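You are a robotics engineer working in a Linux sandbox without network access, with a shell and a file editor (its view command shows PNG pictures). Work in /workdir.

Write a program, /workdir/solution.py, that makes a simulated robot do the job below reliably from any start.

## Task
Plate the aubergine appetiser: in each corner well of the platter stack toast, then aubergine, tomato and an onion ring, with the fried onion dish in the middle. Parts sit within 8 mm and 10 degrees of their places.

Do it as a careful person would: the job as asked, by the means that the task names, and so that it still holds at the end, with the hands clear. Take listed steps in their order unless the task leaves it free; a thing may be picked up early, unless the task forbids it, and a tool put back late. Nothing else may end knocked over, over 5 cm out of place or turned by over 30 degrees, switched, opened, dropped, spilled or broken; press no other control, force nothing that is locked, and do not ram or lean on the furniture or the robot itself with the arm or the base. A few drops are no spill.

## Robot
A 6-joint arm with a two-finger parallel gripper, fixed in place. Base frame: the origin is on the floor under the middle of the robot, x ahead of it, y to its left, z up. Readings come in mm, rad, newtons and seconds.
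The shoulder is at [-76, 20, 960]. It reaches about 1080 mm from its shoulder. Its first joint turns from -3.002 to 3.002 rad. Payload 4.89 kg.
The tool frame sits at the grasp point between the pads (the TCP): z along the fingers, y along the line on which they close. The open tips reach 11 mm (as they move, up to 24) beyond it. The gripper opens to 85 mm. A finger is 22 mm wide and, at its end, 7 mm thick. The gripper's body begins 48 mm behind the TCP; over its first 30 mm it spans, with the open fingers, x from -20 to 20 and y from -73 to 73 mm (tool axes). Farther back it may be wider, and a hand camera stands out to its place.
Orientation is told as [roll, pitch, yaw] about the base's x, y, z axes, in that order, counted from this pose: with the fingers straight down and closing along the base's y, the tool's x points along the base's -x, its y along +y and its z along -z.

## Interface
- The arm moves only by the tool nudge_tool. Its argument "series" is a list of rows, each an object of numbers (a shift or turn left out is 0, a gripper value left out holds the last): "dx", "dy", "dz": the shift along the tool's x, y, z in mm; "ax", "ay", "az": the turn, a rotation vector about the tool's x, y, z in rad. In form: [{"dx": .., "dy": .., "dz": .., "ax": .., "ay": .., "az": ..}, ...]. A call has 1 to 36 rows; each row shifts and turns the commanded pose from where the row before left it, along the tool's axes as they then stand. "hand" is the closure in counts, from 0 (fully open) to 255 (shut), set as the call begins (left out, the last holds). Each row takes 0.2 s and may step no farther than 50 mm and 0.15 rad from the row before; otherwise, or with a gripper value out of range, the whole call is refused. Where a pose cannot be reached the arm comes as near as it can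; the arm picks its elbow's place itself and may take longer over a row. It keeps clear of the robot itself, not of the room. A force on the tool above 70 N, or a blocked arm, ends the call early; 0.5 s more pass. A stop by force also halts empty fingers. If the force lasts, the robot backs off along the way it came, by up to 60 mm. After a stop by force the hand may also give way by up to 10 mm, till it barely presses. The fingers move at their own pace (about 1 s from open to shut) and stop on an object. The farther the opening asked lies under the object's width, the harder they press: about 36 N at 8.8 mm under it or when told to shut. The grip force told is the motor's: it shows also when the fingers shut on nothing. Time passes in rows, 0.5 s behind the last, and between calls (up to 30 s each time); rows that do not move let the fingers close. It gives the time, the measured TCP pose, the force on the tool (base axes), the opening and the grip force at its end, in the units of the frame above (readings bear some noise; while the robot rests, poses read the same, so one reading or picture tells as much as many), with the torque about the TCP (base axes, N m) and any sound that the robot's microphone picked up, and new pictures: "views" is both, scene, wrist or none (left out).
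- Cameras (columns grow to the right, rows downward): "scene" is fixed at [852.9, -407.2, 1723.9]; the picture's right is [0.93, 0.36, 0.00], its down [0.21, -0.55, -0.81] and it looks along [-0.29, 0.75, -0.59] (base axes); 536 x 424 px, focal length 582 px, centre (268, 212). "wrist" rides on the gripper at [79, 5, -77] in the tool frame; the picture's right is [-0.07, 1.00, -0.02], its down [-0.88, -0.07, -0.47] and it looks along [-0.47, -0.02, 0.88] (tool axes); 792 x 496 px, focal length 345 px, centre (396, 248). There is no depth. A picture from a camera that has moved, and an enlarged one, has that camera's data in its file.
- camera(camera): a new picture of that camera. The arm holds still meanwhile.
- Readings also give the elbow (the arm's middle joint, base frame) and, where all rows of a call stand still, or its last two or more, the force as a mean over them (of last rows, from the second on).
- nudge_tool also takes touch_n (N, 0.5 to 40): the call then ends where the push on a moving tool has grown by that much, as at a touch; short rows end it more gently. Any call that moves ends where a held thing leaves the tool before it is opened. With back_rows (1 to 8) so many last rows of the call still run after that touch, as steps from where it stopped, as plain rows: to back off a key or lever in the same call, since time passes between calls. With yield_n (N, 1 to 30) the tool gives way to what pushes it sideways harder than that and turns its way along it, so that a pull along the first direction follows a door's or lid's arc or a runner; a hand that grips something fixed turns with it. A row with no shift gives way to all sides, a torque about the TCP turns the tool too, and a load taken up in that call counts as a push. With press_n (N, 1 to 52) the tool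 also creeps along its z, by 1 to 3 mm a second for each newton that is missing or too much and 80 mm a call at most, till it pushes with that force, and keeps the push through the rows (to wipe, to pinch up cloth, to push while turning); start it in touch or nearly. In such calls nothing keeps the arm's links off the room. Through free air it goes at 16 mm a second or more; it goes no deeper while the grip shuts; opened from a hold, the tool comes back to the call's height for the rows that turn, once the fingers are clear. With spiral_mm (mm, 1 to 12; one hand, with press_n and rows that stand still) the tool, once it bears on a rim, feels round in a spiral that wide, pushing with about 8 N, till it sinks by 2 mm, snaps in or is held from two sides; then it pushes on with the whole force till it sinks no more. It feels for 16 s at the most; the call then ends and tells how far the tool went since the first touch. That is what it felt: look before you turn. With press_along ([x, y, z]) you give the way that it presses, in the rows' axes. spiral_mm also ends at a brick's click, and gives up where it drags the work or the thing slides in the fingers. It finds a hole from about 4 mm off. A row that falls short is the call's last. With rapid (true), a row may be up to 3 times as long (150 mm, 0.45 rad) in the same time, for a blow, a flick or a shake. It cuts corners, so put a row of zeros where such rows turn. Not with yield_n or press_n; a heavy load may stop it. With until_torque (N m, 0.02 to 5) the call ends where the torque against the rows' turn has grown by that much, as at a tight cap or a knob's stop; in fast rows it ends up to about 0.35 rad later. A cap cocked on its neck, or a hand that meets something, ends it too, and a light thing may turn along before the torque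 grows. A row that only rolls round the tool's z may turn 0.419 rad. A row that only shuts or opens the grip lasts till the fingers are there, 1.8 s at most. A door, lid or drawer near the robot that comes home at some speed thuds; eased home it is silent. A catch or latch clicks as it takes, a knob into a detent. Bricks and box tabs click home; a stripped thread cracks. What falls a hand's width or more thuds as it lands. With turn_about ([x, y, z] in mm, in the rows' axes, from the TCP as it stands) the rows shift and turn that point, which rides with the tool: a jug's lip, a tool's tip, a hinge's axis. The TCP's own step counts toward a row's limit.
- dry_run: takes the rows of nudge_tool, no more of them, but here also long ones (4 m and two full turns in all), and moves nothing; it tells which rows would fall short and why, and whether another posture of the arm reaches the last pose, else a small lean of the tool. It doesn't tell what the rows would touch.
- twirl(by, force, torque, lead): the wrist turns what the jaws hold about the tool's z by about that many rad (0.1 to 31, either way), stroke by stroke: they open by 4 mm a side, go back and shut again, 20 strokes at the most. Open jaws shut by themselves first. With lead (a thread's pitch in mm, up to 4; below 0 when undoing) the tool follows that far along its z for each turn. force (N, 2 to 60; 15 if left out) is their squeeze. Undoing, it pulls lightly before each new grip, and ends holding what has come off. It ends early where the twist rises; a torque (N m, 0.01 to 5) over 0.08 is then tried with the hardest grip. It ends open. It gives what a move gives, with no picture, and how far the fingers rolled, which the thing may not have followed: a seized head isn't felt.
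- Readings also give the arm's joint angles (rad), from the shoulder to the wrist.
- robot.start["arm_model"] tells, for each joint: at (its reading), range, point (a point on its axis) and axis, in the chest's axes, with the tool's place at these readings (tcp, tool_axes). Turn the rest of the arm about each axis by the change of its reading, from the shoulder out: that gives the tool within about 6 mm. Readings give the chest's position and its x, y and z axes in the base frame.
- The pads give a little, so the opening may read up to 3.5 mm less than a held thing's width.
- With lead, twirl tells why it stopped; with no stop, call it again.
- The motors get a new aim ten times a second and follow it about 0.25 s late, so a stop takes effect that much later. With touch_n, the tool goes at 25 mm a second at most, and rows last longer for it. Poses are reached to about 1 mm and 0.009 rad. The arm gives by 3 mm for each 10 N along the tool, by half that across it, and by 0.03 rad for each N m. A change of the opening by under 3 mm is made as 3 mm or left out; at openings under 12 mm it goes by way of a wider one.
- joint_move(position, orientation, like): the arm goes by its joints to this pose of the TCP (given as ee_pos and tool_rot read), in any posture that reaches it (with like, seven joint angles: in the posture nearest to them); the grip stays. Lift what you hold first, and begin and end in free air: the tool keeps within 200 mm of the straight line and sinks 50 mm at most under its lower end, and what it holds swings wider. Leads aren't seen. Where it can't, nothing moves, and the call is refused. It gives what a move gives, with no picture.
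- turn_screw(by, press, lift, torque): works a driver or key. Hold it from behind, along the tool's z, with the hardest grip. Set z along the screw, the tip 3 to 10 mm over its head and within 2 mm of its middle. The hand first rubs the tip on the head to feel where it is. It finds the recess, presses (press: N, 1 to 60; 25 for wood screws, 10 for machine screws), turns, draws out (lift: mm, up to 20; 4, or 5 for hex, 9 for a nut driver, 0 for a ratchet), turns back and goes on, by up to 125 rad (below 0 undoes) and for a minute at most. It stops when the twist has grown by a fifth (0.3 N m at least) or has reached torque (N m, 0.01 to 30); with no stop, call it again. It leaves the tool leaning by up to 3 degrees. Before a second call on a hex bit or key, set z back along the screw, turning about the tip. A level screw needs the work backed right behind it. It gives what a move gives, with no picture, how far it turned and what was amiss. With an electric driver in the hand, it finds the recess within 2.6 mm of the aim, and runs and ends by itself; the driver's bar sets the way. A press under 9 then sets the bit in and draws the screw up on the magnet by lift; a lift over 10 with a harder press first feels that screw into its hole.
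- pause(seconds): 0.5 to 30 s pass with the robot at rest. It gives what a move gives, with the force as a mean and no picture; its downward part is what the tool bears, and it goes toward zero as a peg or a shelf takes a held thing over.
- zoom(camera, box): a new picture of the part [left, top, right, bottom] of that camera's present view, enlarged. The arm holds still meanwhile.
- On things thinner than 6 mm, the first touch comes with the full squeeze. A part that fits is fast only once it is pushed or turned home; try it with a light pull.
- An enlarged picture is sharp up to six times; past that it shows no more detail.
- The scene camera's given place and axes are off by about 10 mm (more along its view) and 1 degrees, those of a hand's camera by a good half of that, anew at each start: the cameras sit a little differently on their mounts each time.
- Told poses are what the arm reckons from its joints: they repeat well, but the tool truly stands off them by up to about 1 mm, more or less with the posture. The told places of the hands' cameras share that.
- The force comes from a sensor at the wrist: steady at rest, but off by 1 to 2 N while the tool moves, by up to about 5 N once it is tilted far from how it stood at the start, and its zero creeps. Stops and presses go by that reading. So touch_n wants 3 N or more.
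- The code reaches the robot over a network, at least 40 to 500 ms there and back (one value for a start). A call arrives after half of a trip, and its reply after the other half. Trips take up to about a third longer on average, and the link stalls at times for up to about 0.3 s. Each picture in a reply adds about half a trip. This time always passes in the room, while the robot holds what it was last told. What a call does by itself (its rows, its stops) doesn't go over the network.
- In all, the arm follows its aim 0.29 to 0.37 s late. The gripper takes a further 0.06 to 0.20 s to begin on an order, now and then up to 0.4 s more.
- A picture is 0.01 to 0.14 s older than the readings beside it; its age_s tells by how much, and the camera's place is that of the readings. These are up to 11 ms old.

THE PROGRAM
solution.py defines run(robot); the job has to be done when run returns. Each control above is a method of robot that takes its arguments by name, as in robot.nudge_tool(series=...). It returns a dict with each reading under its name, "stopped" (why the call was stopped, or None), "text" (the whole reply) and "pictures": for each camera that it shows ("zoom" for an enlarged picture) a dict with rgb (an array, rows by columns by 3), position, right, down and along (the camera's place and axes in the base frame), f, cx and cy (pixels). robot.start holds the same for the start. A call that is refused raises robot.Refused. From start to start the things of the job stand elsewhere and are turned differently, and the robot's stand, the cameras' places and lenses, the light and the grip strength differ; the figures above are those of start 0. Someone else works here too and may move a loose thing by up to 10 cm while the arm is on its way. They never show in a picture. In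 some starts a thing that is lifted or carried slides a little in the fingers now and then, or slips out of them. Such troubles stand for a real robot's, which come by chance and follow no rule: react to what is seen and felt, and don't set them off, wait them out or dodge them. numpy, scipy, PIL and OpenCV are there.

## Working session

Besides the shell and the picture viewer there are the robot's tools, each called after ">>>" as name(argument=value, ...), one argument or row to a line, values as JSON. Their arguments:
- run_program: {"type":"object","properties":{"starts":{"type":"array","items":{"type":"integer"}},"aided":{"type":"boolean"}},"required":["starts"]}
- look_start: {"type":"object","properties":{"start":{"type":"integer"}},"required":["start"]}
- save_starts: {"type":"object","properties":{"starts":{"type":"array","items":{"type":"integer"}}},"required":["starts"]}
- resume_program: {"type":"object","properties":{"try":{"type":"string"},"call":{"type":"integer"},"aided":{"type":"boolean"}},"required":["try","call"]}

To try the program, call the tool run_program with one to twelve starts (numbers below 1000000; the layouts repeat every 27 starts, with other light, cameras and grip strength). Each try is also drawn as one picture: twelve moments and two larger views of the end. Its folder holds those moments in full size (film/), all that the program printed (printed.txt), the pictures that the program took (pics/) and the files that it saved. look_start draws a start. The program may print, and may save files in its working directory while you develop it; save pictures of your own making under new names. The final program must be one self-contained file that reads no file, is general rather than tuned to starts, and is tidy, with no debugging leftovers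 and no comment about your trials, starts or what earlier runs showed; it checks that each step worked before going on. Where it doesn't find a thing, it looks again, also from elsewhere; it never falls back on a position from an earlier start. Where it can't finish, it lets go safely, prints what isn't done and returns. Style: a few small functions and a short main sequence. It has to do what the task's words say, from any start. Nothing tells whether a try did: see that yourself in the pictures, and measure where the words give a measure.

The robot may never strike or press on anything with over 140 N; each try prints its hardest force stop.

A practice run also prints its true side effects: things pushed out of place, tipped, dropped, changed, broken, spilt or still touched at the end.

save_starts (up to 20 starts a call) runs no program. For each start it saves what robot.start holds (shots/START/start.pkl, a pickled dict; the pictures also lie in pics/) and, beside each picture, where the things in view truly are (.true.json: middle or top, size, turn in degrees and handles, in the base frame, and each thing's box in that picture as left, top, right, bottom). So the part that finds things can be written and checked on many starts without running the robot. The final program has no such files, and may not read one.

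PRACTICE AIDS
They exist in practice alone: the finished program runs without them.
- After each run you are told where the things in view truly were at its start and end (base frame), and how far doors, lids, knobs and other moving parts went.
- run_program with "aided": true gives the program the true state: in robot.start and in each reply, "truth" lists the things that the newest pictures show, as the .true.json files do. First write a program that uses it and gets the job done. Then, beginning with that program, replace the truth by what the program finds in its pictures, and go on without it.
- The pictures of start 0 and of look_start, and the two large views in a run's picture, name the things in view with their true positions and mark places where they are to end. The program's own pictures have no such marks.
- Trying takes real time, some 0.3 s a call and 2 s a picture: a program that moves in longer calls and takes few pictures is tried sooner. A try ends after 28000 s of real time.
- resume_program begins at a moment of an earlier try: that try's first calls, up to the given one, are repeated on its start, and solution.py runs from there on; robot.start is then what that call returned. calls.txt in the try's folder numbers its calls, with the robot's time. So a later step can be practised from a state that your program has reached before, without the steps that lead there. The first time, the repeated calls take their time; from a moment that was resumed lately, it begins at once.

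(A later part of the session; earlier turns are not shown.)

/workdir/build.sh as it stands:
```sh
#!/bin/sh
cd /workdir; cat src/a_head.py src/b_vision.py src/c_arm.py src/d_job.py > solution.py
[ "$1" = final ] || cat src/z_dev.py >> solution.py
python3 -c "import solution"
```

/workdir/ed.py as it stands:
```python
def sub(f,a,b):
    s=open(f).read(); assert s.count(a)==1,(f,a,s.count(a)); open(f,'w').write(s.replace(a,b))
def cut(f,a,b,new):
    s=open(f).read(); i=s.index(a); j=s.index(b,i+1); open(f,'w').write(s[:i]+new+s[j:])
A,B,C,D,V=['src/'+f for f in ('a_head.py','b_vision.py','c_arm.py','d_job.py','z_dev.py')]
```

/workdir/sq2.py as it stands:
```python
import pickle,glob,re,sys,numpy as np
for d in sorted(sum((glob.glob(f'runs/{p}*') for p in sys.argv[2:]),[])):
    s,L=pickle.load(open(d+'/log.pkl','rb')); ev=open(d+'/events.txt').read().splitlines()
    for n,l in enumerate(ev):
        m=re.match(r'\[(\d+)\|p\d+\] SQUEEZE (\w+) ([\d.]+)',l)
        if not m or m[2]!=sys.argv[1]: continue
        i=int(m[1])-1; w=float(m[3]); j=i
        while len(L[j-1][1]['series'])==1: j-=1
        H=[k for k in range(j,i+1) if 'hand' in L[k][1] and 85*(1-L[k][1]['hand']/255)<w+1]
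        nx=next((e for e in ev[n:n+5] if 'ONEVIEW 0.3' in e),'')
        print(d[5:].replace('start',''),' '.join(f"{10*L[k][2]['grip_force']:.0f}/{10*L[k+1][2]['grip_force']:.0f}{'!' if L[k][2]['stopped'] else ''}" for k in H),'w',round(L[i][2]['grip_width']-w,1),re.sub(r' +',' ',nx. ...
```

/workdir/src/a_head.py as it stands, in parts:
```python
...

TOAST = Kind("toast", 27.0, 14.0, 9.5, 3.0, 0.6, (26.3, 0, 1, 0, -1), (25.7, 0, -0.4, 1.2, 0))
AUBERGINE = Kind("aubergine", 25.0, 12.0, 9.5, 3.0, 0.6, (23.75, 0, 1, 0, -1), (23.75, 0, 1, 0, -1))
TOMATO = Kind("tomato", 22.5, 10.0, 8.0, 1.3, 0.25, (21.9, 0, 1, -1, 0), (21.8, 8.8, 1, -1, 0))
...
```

View /workdir/pics/m.png

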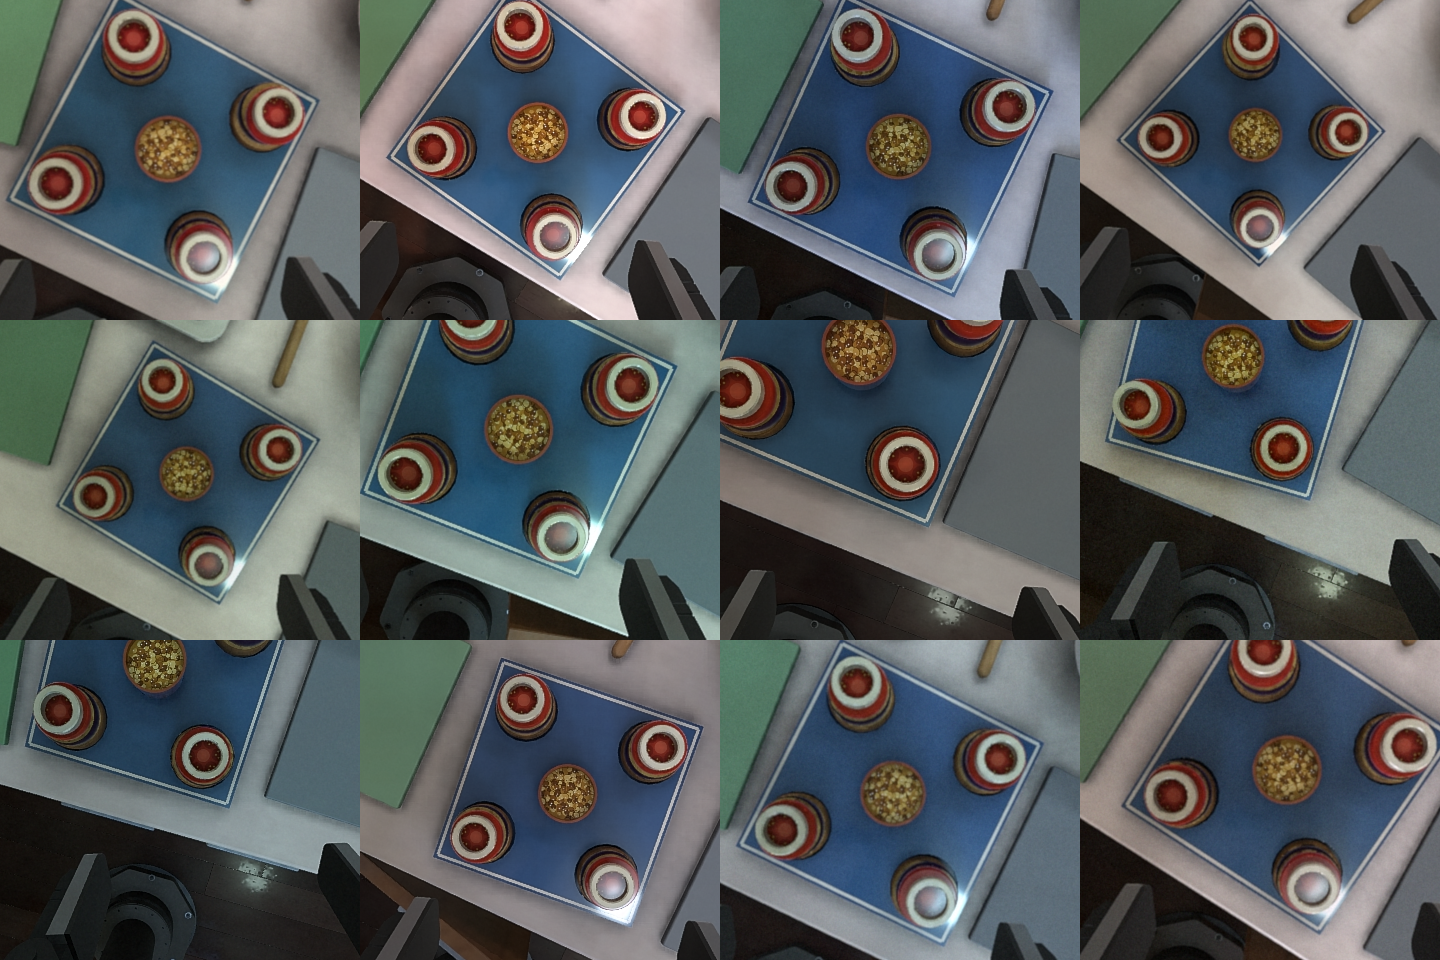

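```bash
cd /workdir && for k in toast auber fried; do echo $k; python3 sq2.py $k 020 021 | awk '{o=""; for(i=2;$i!="w";i++) o=o" "$i; printf "%s;", o}'; echo; done; grep -h CLOSE runs/021_start3[478]/events.txt | cut -c1-170; grep -n "ONEVIEW 0.3\|CONFIRM\|SQUEEZE" runs/021_start28/events.txt | sed -n 13,28p | cut -c1-120
```

```text
toast
 52/55; 50/49; 35/29; 52/55; 63/69; 45/43; 39/44; 31/39; 11/64!; 60/57; 44/41!; 36/38; 34/33; 38/35; 38/36; 32/33; 38/34; 32/30; 41/39; 40/37; 9/17!; 11/43; 29/34; 34/31; 24/24; 21/20; 43/34!; 13/30; 62/57; 11/44!; 64/64; 53/64; 23/21; 41/47; 29/25; 41/45; 5/39; 27/30; 254/11; 209/12; 39/34; 36/39; 24/22; 49/52; 24/30; 23/20; 29/32; 19/12; 60/60; 58/46!; 41/46; 41/35; 43/38; 45/48; 47/40; 33/42; 43/35; 41/42; 31/31; 36/42; 34/32; 40/40; 47/47; 32/31; 44/40; 44/51; 30/41; 47/42; 38/49; 46/44; 40/45; 47/39;
auber
 46/49; 50/55; 43/48; 50/47; 46/50; 44/46; 50/47; 48/47; 36/29; 45/35; 40/37; 41/40; 44/50; 45/44; 43/38; 43/46; 51/46; 38/34; 39/40; 34/41; 62/61; 55/51; 47/50; 0/55; 7/17; 36/35; 31/29; 26/28; 36/35; 57/56; 47/45; 72/70; 286/282!; 29/36; 27/21; 35/36; 43/27!; 0/37; 52/36!; 41/47; 58/39!; 55/53; 57/55; 52/47; 48/49; 34/36; 29/36; 30/36; 32/35; 46/40; 38/47; 38/45; 66/39!; 49/46; 47/51; 40/37; 39/35; 45/43; 44/44; 40/35; 35/34; 12/38!; 55/52; 58/58; 61/50; 49/50; 41/50; 68/68; 54/54; 39/34; 37/32; 39/40; 44/49;
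fried
 180/184; 199/204; 186/187; 172/179; 161/160; 178/172; 196/197; 176/179; 179/181; 206/204; 173/176; 186/185; 179/173; 165/166; 188/184; 179/179; 172/177; 193/191; 186/185;
[432|p154] CLOSE [665.5 426.  904.1] far [] near ['onion [665.2 426.  903.7] t0 s1.00']
[469|p165] CLOSE [665.4 426.1 904.1] far ['onion [666.  426.3 895.2] t24 s0.60'] near ['onion [665.2 425.9 903.8] t0 s1.00']
[494|p176] CLOSE [665.6 426.  904.1] far [] near ['onion [665.3 426.  903.5] t0 s1.00']
[425|p143] CLOSE [536.6 456.2 903.9] far [] near ['onion [535.9 456.4 903.3] t0 s0.99']
[456|p154] CLOSE [536.6 456.2 903.9] far ['onion [536.7 456.7 897. ] t26 s0.66'] near ['onion [535.9 456.4 903.5] t0 s1.00']
[481|p165] CLOSE [536.4 456.3 903.9] far ['onion [536.6 457.  897.1] t25 s0.61'] near ['onion [535.9 456.3 903.9] t0 s1.00']
[94|p50] CLOSE [450.7 523.  877.9] far ['toast [450.7 523.  877.9] t1 s0.99'] near ['toast [450.7 522.5 877.6] t0 s1.00']
[408|p153] CLOSE [451.9 522.5 907.3] far ['onion [452.1 522.3 897.2] t26 s0.66'] near ['onion [451.7 522.3 907.4] t0 s1.00']
[445|p164] CLOSE [451.9 522.5 907.3] far ['onion [452.2 522.7 898.6] t25 s0.61'] near ['onion [452.  522.5 906.8] t1 s1.00']
[470|p175] CLOSE [451.9 522.6 907.3] far ['onion [452.  523.2 899.8] t26 s0.65'] near ['onion [451.7 522.5 907.1] t0 s1.00']
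45:[117|p56] SQUEEZE auber 51.6 50.5 3.5 [0.1, -0.3, 0.6]
46:[121|p57] ONEVIEW 0.3 [-0.1 -0.1 -0.3] [-0.7  0.3  0. ] 0.84 F 3.2
47:[121|p57] CONFIRM False [ 0.1 -0.1]
54:[139|p64] SQUEEZE auber 51.6 50.5 2.9 [-0.3, -0.1, 1.0]
55:[143|p65] ONEVIEW 0.3 [-0.  -0.1 -1. ] [-0.9  0.5 -0.1] 0.84 F 2.5
56:[143|p65] CONFIRM False [0.8 0.1]
63:[161|p72] SQUEEZE auber 51.6 50.5 2.8 [-0.6, 0.0, 0.4]
64:[165|p73] ONEVIEW 0.3 [-0.1 -0.  -0.1] [-1.   0.6 -0.2] 0.88 F 3.2
65:[165|p73] CONFIRM False [0.4 0.1]
72:[183|p80] SQUEEZE auber 51.6 50.5 3.5 [-0.3, -0.1, 0.7]
73:[187|p81] ONEVIEW 0.3 [-0.1 -0.1 -1. ] [-0.8  0.6  0. ] 0.84 F 2.9
74:[187|p81] CONFIRM False [0.9 1.2]
81:[205|p88] SQUEEZE tomat 46.4 45.5 0.7 [0.2, -0.5, -0.3]
82:[209|p89] ONEVIEW 0.3 [-0.1 -0.  -0.4] [-0.5  0.3  0. ] 0.88 F 0.3
83:[209|p89] CONFIRM False None
84:[213|p91] ONEVIEW 0.3 [ 0.  -0.   0.4] [-0.   0.3  0. ] 0.88 F 1.0
```

```bash
cd /workdir && cp -r src src_021 && cat > e.py <<'E'
exec(open('ed.py').read())
sub(A,"27.0, 14.0, 9.5, 3.0, 0.6,","27.0, 14.0, 9.5, 1.3, 0.4,")
sub(A,"25.0, 12.0, 9.5, 3.0, 0.6,","25.0, 12.0, 9.5, 1.3, 0.4,")
E
python3 e.py && ./build.sh
```

```text
(no output)
```

>>> run_program(
  starts=[42,43,44,45,46,47,48,51],
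)

```text
start 42: the program ran to its end; ended at 1139 s after 464 calls; force stops 0; side effects: none; picture: runs/022_start42/film.png
truly, at the start (base frame, mm): square platter middle [706.0, 479.0, 870.0], turned -72.0 degrees; toast round middle [521.0, 833.0, 878.0], turned -66.0 degrees; toast round middle [593.0, 767.0, 878.0], turned -45.0 degrees; toast round middle [605.0, 699.0, 878.0], turned 62.0 degrees; toast round middle [857.0, 311.0, 878.0], turned -109.0 degrees; aubergine slice middle [797.0, 202.0, 877.0], turned 49.0 degrees; aubergine slice middle [466.0, 742.0, 877.0], turned -121.0 degrees; aubergine slice middle [853.0, 380.0, 877.0], turned -126.0 degrees; aubergine slice middle [521.0, 656.0, 877.0], turned 164.0 degrees; tomato slice middle [639.0, 645.0, 876.0], turned 91.0 degrees; tomato slice middle [578.0, 584.0, 876.0], turned -131.0 degrees; tomato slice middle [896.0, 227.0, 876.0], turned 33.0 degrees; tomato slice middle [836.0, 140.0, 876.0], turned 43.0 degrees; onion ring middle [422.0, 797.0, 875.0], turned -164.0 degrees; onion ring middle [791.0, 254.0, 875.0], turned 41.0 degrees; onion ring middle [715.0, 326.0, 872.0], turned -122.0 degrees
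truly, at the end (base frame, mm): square platter middle [706.0, 479.0, 870.0], turned -72.0 degrees; toast round middle [778.0, 443.0, 877.0], turned -54.0 degrees; toast round middle [670.0, 406.0, 877.0], turned -33.0 degrees; toast round middle [635.0, 514.0, 877.0], turned 74.0 degrees; toast round middle [741.0, 551.0, 877.0], turned 39.0 degrees; aubergine slice middle [670.0, 407.0, 889.0], turned 61.0 degrees; aubergine slice middle [778.0, 442.0, 889.0], turned -121.0 degrees; aubergine slice middle [742.0, 550.0, 889.0], turned -126.0 degrees; aubergine slice middle [634.0, 514.0, 889.0], turned 175.0 degrees; tomato slice middle [635.0, 515.0, 900.0], turned 103.0 degrees; tomato slice middle [743.0, 550.0, 900.0], turned -119.0 degrees; tomato slice middle [670.0, 407.0, 900.0], turned 44.0 degrees; tomato slice middle [778.0, 442.0, 900.0], turned 100.0 degrees; onion ring middle [671.0, 407.0, 909.0], turned -164.0 degrees; onion ring middle [634.0, 514.0, 909.0], turned 54.0 degrees; onion ring middle [741.0, 550.0, 909.0], turned -150.0 degrees
The appetiser is plated.

start 43: the program ran to its end; ended at 1146 s after 506 calls; force stops 0; side effects: none; picture: runs/022_start43/film.png
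truly, at the start (base frame, mm): square platter middle [455.0, 584.0, 872.0], turned -53.0 degrees; toast round middle [219.0, 960.0, 879.0], turned -141.0 degrees; toast round middle [307.0, 828.0, 879.0], turned -34.0 degrees; toast round middle [316.0, 748.0, 879.0], turned -71.0 degrees; toast round middle [311.0, 677.0, 879.0], turned 58.0 degrees; aubergine slice middle [162.0, 771.0, 875.0], turned -146.0 degrees; aubergine slice middle [655.0, 206.0, 878.0], turned 38.0 degrees; aubergine slice middle [219.0, 840.0, 878.0], turned 32.0 degrees; aubergine slice middle [385.0, 728.0, 878.0], turned 160.0 degrees; tomato slice middle [595.0, 483.0, 877.0], turned -60.0 degrees; tomato slice middle [653.0, 405.0, 877.0], turned 68.0 degrees; tomato slice middle [692.0, 353.0, 877.0], turned -34.0 degrees; tomato slice middle [251.0, 706.0, 877.0], turned -175.0 degrees; onion ring middle [491.0, 423.0, 877.0], turned -3.0 degrees; onion ring middle [590.0, 371.0, 877.0], turned -83.0 degrees; onion ring middle [509.0, 341.0, 873.0], turned 106.0 degrees
truly, at the end (base frame, mm): square platter middle [455.0, 584.0, 872.0], turned -53.0 degrees; toast round middle [543.0, 571.0, 880.0], turned 66.0 degrees; toast round middle [442.0, 495.0, 880.0], turned -34.0 degrees; toast round middle [366.0, 596.0, 880.0], turned -48.0 degrees; toast round middle [467.0, 673.0, 880.0], turned -50.0 degrees; aubergine slice middle [366.0, 597.0, 894.0], turned -146.0 degrees; aubergine slice middle [543.0, 571.0, 894.0], turned 84.0 degrees; aubergine slice middle [443.0, 495.0, 894.0], turned 32.0 degrees; aubergine slice middle [467.0, 673.0, 894.0], turned 172.0 degrees; tomato slice middle [467.0, 672.0, 905.0], turned -60.0 degrees; tomato slice middle [442.0,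 495.0, 905.0], turned 80.0 degrees; tomato slice middle [544.0, 571.0, 905.0], turned -11.0 degrees; tomato slice middle [366.0, 596.0, 905.0], turned -175.0 degrees; onion ring middle [467.0, 672.0, 915.0], turned 33.0 degrees; onion ring middle [442.0, 495.0, 915.0], turned -70.0 degrees; onion ring middle [366.0, 596.0, 915.0], turned 22.0 degrees
The appetiser is plated.

start 44: the program ran to its end; ended at 1219 s after 459 calls; force stops 0; side effects: none; picture: runs/022_start44/film.png
truly, at the start (base frame, mm): square platter middle [542.0, 535.0, 874.0], turned -44.0 degrees; toast round middle [860.0, 210.0, 882.0], turned 34.0 degrees; toast round middle [483.0, 724.0, 882.0], turned 52.0 degrees; toast round middle [407.0, 772.0, 882.0], turned -131.0 degrees; toast round middle [211.0, 814.0, 882.0], turned -164.0 degrees; aubergine slice middle [788.0, 326.0, 881.0], turned 51.0 degrees; aubergine slice middle [270.0, 713.0, 881.0], turned 178.0 degrees; aubergine slice middle [326.0, 634.0, 878.0], turned -84.0 degrees; aubergine slice middle [714.0, 358.0, 881.0], turned -77.0 degrees; tomato slice middle [262.0, 873.0, 880.0], turned -162.0 degrees; tomato slice middle [710.0, 445.0, 880.0], turned -44.0 degrees; tomato slice middle [392.0, 625.0, 880.0], turned 149.0 degrees; tomato slice middle [334.0, 824.0, 880.0], turned -162.0 degrees; onion ring middle [602.0, 381.0, 880.0], turned 123.0 degrees; onion ring middle [724.0, 305.0, 880.0], turned -67.0 degrees; onion ring middle [647.0, 408.0, 880.0], turned 70.0 degrees
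truly, at the end (base frame, mm): square platter middle [542.0, 535.0, 874.0], turned -44.0 degrees; toast round middle [622.0, 537.0, 881.0], turned 68.0 degrees; toast round middle [542.0, 615.0, 881.0], turned 52.0 degrees; toast round middle [461.0, 535.0, 881.0], turned -4.0 degrees; toast round middle [543.0, 456.0, 881.0], turned -164.0 degrees; aubergine slice middle [543.0, 455.0, 894.0], turned 62.0 degrees; aubergine slice middle [622.0, 536.0, 894.0], turned 161.0 degrees; aubergine slice middle [541.0, 616.0, 894.0], turned -86.0 degrees; aubergine slice middle [462.0, 535.0, 894.0], turned -54.0 degrees; tomato slice middle [622.0, 537.0, 904.0], turned -150.0 degrees; tomato slice middle [462.0, 535.0, 904.0], turned -43.0 degrees; tomato slice middle [541.0, 615.0, 904.0], turned 149.0 degrees; tomato slice middle [543.0, 456.0, 904.0], turned -161.0 degrees; onion ring middle [462.0, 534.0, 913.0], turned 146.0 degrees; onion ring middle [622.0, 537.0, 913.0], turned -68.0 degrees; onion ring middle [541.0, 615.0, 913.0], turned 69.0 degrees
The appetiser is plated.

start 45: the program ran to its end; ended at 1076 s after 500 calls; force stops 0; side effects: none; picture: runs/022_start45/film.png
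truly, at the start (base frame, mm): square platter middle [586.0, 503.0, 861.0], turned -53.0 degrees; toast round middle [316.0, 874.0, 870.0], turned -172.0 degrees; toast round middle [409.0, 799.0, 870.0], turned 11.0 degrees; toast round middle [467.0, 737.0, 870.0], turned 89.0 degrees; toast round middle [351.0, 737.0, 870.0], turned -140.0 degrees; aubergine slice middle [249.0, 767.0, 869.0], turned -126.0 degrees; aubergine slice middle [353.0, 661.0, 869.0], turned -54.0 degrees; aubergine slice middle [531.0, 709.0, 869.0], turned 153.0 degrees; aubergine slice middle [752.0, 195.0, 869.0], turned -87.0 degrees; tomato slice middle [753.0, 431.0, 868.0], turned -44.0 degrees; tomato slice middle [877.0, 224.0, 868.0], turned -71.0 degrees; tomato slice middle [818.0, 275.0, 868.0], turned 103.0 degrees; tomato slice middle [426.0, 614.0, 868.0], turned -61.0 degrees; onion ring middle [627.0, 340.0, 867.0], turned 161.0 degrees; onion ring middle [691.0, 340.0, 867.0], turned 145.0 degrees; onion ring middle [714.0, 233.0, 867.0], turned -143.0 degrees
truly, at the end (base frame, mm): square platter middle [586.0, 503.0, 861.0], turned -53.0 degrees; toast round middle [668.0, 491.0, 869.0], turned -161.0 degrees; toast round middle [575.0, 421.0, 869.0], turned 11.0 degrees; toast round middle [598.0, 585.0, 869.0], turned 89.0 degrees; toast round middle [505.0, 514.0, 869.0], turned -129.0 degrees; aubergine slice middle [668.0, 492.0, 882.0], turned -126.0 degrees; aubergine slice middle [505.0, 515.0, 882.0], turned -43.0 degrees; aubergine slice middle [598.0, 585.0, 882.0], turned 164.0 degrees; aubergine slice middle [575.0, 421.0, 882.0], turned -63.0 degrees; tomato slice middle [597.0, 585.0, 892.0], turned -44.0 degrees; tomato slice middle [668.0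, 492.0, 892.0], turned -48.0 degrees; tomato slice middle [574.0, 421.0, 892.0], turned 114.0 degrees; tomato slice middle [504.0, 514.0, 892.0], turned -49.0 degrees; onion ring middle [597.0, 585.0, 901.0], turned 173.0 degrees; onion ring middle [504.0, 514.0, 901.0], turned 167.0 degrees; onion ring middle [574.0, 421.0, 901.0], turned -120.0 degrees
The appetiser is plated.

start 46: the program ran to its end; ended at 1119 s after 463 calls; force stops 0; side effects: none; picture: runs/022_start46/film.png
truly, at the start (base frame, mm): square platter middle [592.0, 481.0, 872.0], turned -55.0 degrees; toast round middle [359.0, 845.0, 879.0], turned 158.0 degrees; toast round middle [366.0, 715.0, 879.0], turned 8.0 degrees; toast round middle [401.0, 649.0, 879.0], turned -127.0 degrees; toast round middle [480.0, 693.0, 879.0], turned 163.0 degrees; aubergine slice middle [861.0, 202.0, 878.0], turned 14.0 degrees; aubergine slice middle [318.0, 666.0, 874.0], turned -24.0 degrees; aubergine slice middle [542.0, 628.0, 878.0], turned 144.0 degrees; aubergine slice middle [467.0, 580.0, 878.0], turned -174.0 degrees; tomato slice middle [723.0, 295.0, 877.0], turned -23.0 degrees; tomato slice middle [850.0, 136.0, 877.0], turned -26.0 degrees; tomato slice middle [809.0, 258.0, 877.0], turned -161.0 degrees; tomato slice middle [293.0, 786.0, 877.0], turned -33.0 degrees; onion ring middle [651.0, 366.0, 877.0], turned 30.0 degrees; onion ring middle [670.0, 237.0, 877.0], turned 178.0 degrees; onion ring middle [685.0, 197.0, 877.0], turned 98.0 degrees
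truly, at the end (base frame, mm): square platter middle [592.0, 481.0, 872.0], turned -55.0 degrees; toast round middle [679.0, 466.0, 880.0], turned 169.0 degrees; toast round middle [576.0, 394.0, 880.0], turned 8.0 degrees; toast round middle [505.0, 497.0, 880.0], turned -105.0 degrees; toast round middle [608.0, 569.0, 880.0], turned 134.0 degrees; aubergine slice middle [679.0, 467.0, 893.0], turned 14.0 degrees; aubergine slice middle [577.0, 395.0, 893.0], turned -24.0 degrees; aubergine slice middle [608.0, 569.0, 893.0], turned 155.0 degrees; aubergine slice middle [505.0, 497.0, 893.0], turned -163.0 degrees; tomato slice middle [608.0, 569.0, 905.0], turned 0.0 degrees; tomato slice middle [680.0, 465.0, 905.0], turned -26.0 degrees; tomato slice middle [505.0, 497.0, 905.0], turned -137.0 degrees; tomato slice middle [576.0, 394.0, 905.0], turned -33.0 degrees; onion ring middle [607.0, 569.0, 915.0], turned 42.0 degrees; onion ring middle [505.0, 497.0, 915.0], turned -124.0 degrees; onion ring middle [576.0, 394.0, 915.0], turned 97.0 degrees
The appetiser is plated.

start 47: the program ran to its end; ended at 1108 s after 469 calls; force stops 0; side effects: none; picture: runs/022_start47/film.png
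truly, at the start (base frame, mm): square platter middle [507.0, 617.0, 858.0], turned -43.0 degrees; toast round middle [200.0, 900.0, 866.0], turned -68.0 degrees; toast round middle [269.0, 915.0, 866.0], turned 126.0 degrees; toast round middle [406.0, 845.0, 866.0], turned 144.0 degrees; toast round middle [419.0, 772.0, 866.0], turned 45.0 degrees; aubergine slice middle [117.0, 824.0, 863.0], turned 58.0 degrees; aubergine slice middle [684.0, 535.0, 865.0], turned 37.0 degrees; aubergine slice middle [290.0, 688.0, 857.0], turned 104.0 degrees; aubergine slice middle [374.0, 701.0, 865.0], turned 148.0 degrees; tomato slice middle [266.0, 761.0, 864.0], turned 115.0 degrees; tomato slice middle [703.0, 481.0, 864.0], turned 139.0 degrees; tomato slice middle [797.0, 473.0, 864.0], turned -134.0 degrees; tomato slice middle [824.0, 408.0, 864.0], turned 22.0 degrees; onion ring middle [601.0, 445.0, 864.0], turned -74.0 degrees; onion ring middle [661.0, 400.0, 864.0], turned 3.0 degrees; onion ring middle [835.0, 316.0, 864.0], turned 148.0 degrees
truly, at the end (base frame, mm): square platter middle [507.0, 617.0, 858.0], turned -43.0 degrees; toast round middle [586.0, 621.0, 866.0], turned 138.0 degrees; toast round middle [510.0, 537.0, 866.0], turned 109.0 degrees; toast round middle [427.0, 614.0, 866.0], turned -147.0 degrees; toast round middle [504.0, 698.0, 866.0], turned 29.0 degrees; aubergine slice middle [586.0, 621.0, 878.0], turned 58.0 degrees; aubergine slice middle [427.0, 614.0, 878.0], turned 48.0 degrees; aubergine slice middle [510.0, 537.0, 878.0], turned 104.0 degrees; aubergine slice middle [504.0, 698.0, 878.0], turned 159.0 degrees; tomato slice middle [428.0, 614.0, 888.0], turned 161.0 degrees; tomato slice middle [504.0, 697.0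, 888.0], turned 140.0 degrees; tomato slice middle [510.0, 538.0, 888.0], turned -134.0 degrees; tomato slice middle [587.0, 621.0, 888.0], turned 33.0 degrees; onion ring middle [505.0, 698.0, 897.0], turned -63.0 degrees; onion ring middle [427.0, 614.0, 897.0], turned 27.0 degrees; onion ring middle [510.0, 538.0, 897.0], turned 159.0 degrees
Trying again: the tomato has moved or is hidden
The appetiser is plated.

start 48: the program ran to its end; ended at 1214 s after 488 calls; force stops 0; side effects: none; picture: runs/022_start48/film.png
truly, at the start (base frame, mm): square platter middle [503.0, 631.0, 868.0], turned -50.0 degrees; toast round middle [276.0, 1003.0, 877.0], turned 96.0 degrees; toast round middle [396.0, 788.0, 877.0], turned 21.0 degrees; toast round middle [382.0, 873.0, 877.0], turned 71.0 degrees; toast round middle [641.0, 538.0, 877.0], turned -120.0 degrees; aubergine slice middle [164.0, 886.0, 875.0], turned 88.0 degrees; aubergine slice middle [300.0, 924.0, 876.0], turned 61.0 degrees; aubergine slice middle [665.0, 398.0, 876.0], turned -107.0 degrees; aubergine slice middle [309.0, 694.0, 873.0], turned -110.0 degrees; tomato slice middle [270.0, 857.0, 875.0], turned 20.0 degrees; tomato slice middle [673.0, 457.0, 875.0], turned -151.0 degrees; tomato slice middle [272.0, 762.0, 875.0], turned -58.0 degrees; tomato slice middle [673.0, 264.0, 875.0], turned -59.0 degrees; onion ring middle [585.0, 509.0, 874.0], turned -98.0 degrees; onion ring middle [712.0, 219.0, 872.0], turned 138.0 degrees; onion ring middle [573.0, 398.0, 874.0], turned 77.0 degrees
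truly, at the end (base frame, mm): square platter middle [503.0, 631.0, 868.0], turned -50.0 degrees; toast round middle [587.0, 624.0, 876.0], turned -12.0 degrees; toast round middle [421.0, 639.0, 876.0], turned 5.0 degrees; toast round middle [496.0, 549.0, 876.0], turned 106.0 degrees; toast round middle [510.0, 715.0, 876.0], turned -52.0 degrees; aubergine slice middle [586.0, 624.0, 889.0], turned 86.0 degrees; aubergine slice middle [496.0, 549.0, 889.0], turned 72.0 degrees; aubergine slice middle [421.0, 638.0, 889.0], turned -84.0 degrees; aubergine slice middle [510.0, 714.0, 889.0], turned -111.0 degrees; tomato slice middle [497.0, 549.0, 899.0], turned 20.0 degrees; tomato slice middle [511.0, 715.0, 899.0], turned -105.0 degrees; tomato slice middle [422.0, 639.0, 899.0], turned -46.0 degrees; tomato slice middle [586.0, 624.0, 899.0], turned -59.0 degrees; onion ring middle [511.0, 715.0, 909.0], turned -87.0 degrees; onion ring middle [586.0, 624.0, 909.0], turned -156.0 degrees; onion ring middle [421.0, 638.0, 909.0], turned 99.0 degrees
The appetiser is plated.

start 51: the program ran to its end; ended at 1059 s after 476 calls; force stops 0; side effects: none; picture: runs/022_start51/film.png
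truly, at the start (base frame, mm): square platter middle [450.0, 657.0, 876.0], turned -48.0 degrees; toast round middle [191.0, 1008.0, 884.0], turned 63.0 degrees; toast round middle [274.0, 914.0, 884.0], turned 66.0 degrees; toast round middle [329.0, 857.0, 884.0], turned -129.0 degrees; toast round middle [280.0, 727.0, 884.0], turned 79.0 degrees; aubergine slice middle [118.0, 895.0, 883.0], turned 104.0 degrees; aubergine slice middle [200.0, 848.0, 883.0], turned 3.0 degrees; aubergine slice middle [237.0, 786.0, 883.0], turned 33.0 degrees; aubergine slice middle [355.0, 770.0, 883.0], turned -14.0 degrees; tomato slice middle [578.0, 550.0, 882.0], turned -111.0 degrees; tomato slice middle [646.0, 528.0, 882.0], turned 26.0 degrees; tomato slice middle [676.0, 423.0, 882.0], turned 58.0 degrees; tomato slice middle [734.0, 416.0, 882.0], turned -98.0 degrees; onion ring middle [489.0, 505.0, 882.0], turned -153.0 degrees; onion ring middle [618.0, 394.0, 882.0], turned -59.0 degrees; onion ring middle [556.0, 407.0, 882.0], turned 73.0 degrees
truly, at the end (base frame, mm): square platter middle [450.0, 657.0, 876.0], turned -48.0 degrees; toast round middle [541.0, 651.0, 885.0], turned 75.0 degrees; toast round middle [445.0, 566.0, 885.0], turned 77.0 degrees; toast round middle [359.0, 663.0, 885.0], turned -84.0 degrees; toast round middle [455.0, 748.0, 885.0], turned 91.0 degrees; aubergine slice middle [541.0, 652.0, 899.0], turned 115.0 degrees; aubergine slice middle [444.0, 566.0, 899.0], turned 2.0 degrees; aubergine slice middle [360.0, 662.0, 899.0], turned 45.0 degrees; aubergine slice middle [455.0, 748.0, 899.0], turned -3.0 degrees; tomato slice middle [455.0, 749.0, 910.0], turned -99.0 degrees; tomato slice middle [359.0, 663.0, 910.0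], turned 38.0 degrees; tomato slice middle [444.0, 566.0, 910.0], turned 69.0 degrees; tomato slice middle [542.0, 653.0, 910.0], turned -98.0 degrees; onion ring middle [455.0, 748.0, 921.0], turned -142.0 degrees; onion ring middle [444.0, 566.0, 921.0], turned -36.0 degrees; onion ring middle [359.0, 663.0, 921.0], turned 84.0 degrees
The appetiser is plated.
```

```bash
cd /workdir && for d in runs/022*; do echo "$d $(grep INSPECT $d/events.txt | tail -1 | cut -d']' -f3-) | stops $(grep -c 'STOPPED' $d/events.txt)"; done; for k in toast auber tomat; do echo $k; python3 sq2.py $k 022 | awk '{o=""; for(i=2;$i!="w";i++) o=o" "$i; printf "%s;", o}'; echo; done; cp -r src src_022; ./build.sh final; wc solution.py; awk 'length>120' solution.py; grep -n -i "open(\|truth\|start[0-9 ]\|debug\|print" solution.py; python3 -m pyflakes solution.py 2>&1 | head -5
```

```text
runs/022_start42  17 strays [] oni:0.6/-0.8/0/1.00 oni:0.7/-0.5/1/1.00 oni:0.9/-0.3/1/1.00 oni:0.5/-0.2/1/0.98 fri:0.6/0.8/2/0.98 | stops 0
runs/022_start43  17 strays [] oni:0.4/-0.6/1/1.00 oni:0.6/-0.8/0/0.99 oni:0.5/-0.7/0/0.98 fri:0.4/0.6/2/0.93 oni:0.2/-0.9/2/0.85 | stops 0
runs/022_start44  17 strays [] oni:0.4/-0.5/1/1.00 oni:0.3/-1.0/1/1.00 oni:0.5/-1.2/1/0.98 fri:0.8/0.6/3/0.94 oni:0.8/-0.7/2/0.91 | stops 1
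runs/022_start45  17 strays [] oni:0.8/-0.9/0/0.99 oni:0.5/-0.6/0/0.99 oni:0.8/-0.6/0/0.99 oni:0.3/-0.6/1/0.98 fri:0.6/0.3/2/0.96 | stops 0
runs/022_start46  17 strays [] oni:0.3/-1.1/0/1.00 oni:0.6/-0.6/0/1.00 oni:0.5/-0.8/1/1.00 fri:0.7/-0.0/3/0.94 oni:0.2/-1.3/3/0.92 | stops 0
runs/022_start47  17 strays [] oni:0.7/-0.6/0/1.00 oni:0.2/-1.1/1/1.00 oni:1.6/-0.9/1/1.00 fri:0.1/0.4/3/0.95 oni:0.9/-1.0/2/0.92 | stops 0
runs/022_start48  17 strays [] oni:0.4/-0.5/1/1.00 oni:1.1/-0.8/1/0.99 oni:0.1/-1.0/0/0.97 fri:0.1/0.5/3/0.91 oni:0.5/-1.2/2/0.88 | stops 0
runs/022_start51  17 strays [] oni:0.4/-0.4/0/1.00 oni:1.5/-0.7/1/1.00 fri:0.6/0.6/2/1.00 oni:0.7/-0.8/1/0.97 oni:0.8/-0.9/3/0.90 | stops 0
toast
 1/9; 5/16; 15/13; 19/16; 5/5; 6/4; 6/12; 1/0 9/8; 4/4 19/19; 25/22; 11/11; 21/24; 12/13; 11/14; 1/4 0/6 10/15; 4/0 11/9; 7/0 18/19; 15/21; 16/5; 6/16; 18/17; 7/11; 16/19; 17/15; 1/4 18/18; 4/6; 2/8; 1/0 10/11; 8/5; 1/1 10/7; 2/1 18/26; 11/14;
auber
 4/5; 11/11; 0/1 14/10; 14/10; 15/19; 11/19; 20/15; 21/18; 9/2; 9/11; 22/24; 2/4 16/12; 17/11; 0/2 9/12; 4/4 0/6 13/19; 25/22; 11/12; 10/14; 10/14; 13/12; 16/10; 9/15; 19/21; 13/14; 8/9; 10/7; 12/12; 11/10; 8/13; 20/17; 6/6; 17/22;
tomat
 6/2; 5/12; 3/8; 9/5; 6/4; 4/7; 4/7; 3/5; 0/6!; 6/10; 11/2; 10/4; 14/5; 3/5; 1/5; 11/4; 1/5; 5/10; 9/3; 8/11; 7/11; 8/2; 14/6; 7/10; 3/9; 9/5; 1/0 12/7; 7/7; 2/6; 3/3; 9/5; 8/5;
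  981  6118 47904 solution.py
971:                    return print("The appetiser is plated.")
974:                print(f"Trying again: {setback}")
979:        print(f"Not finished: {trouble}. Not in place: {', '.join(missing)}.")
python3.13: No module named pyflakes
```

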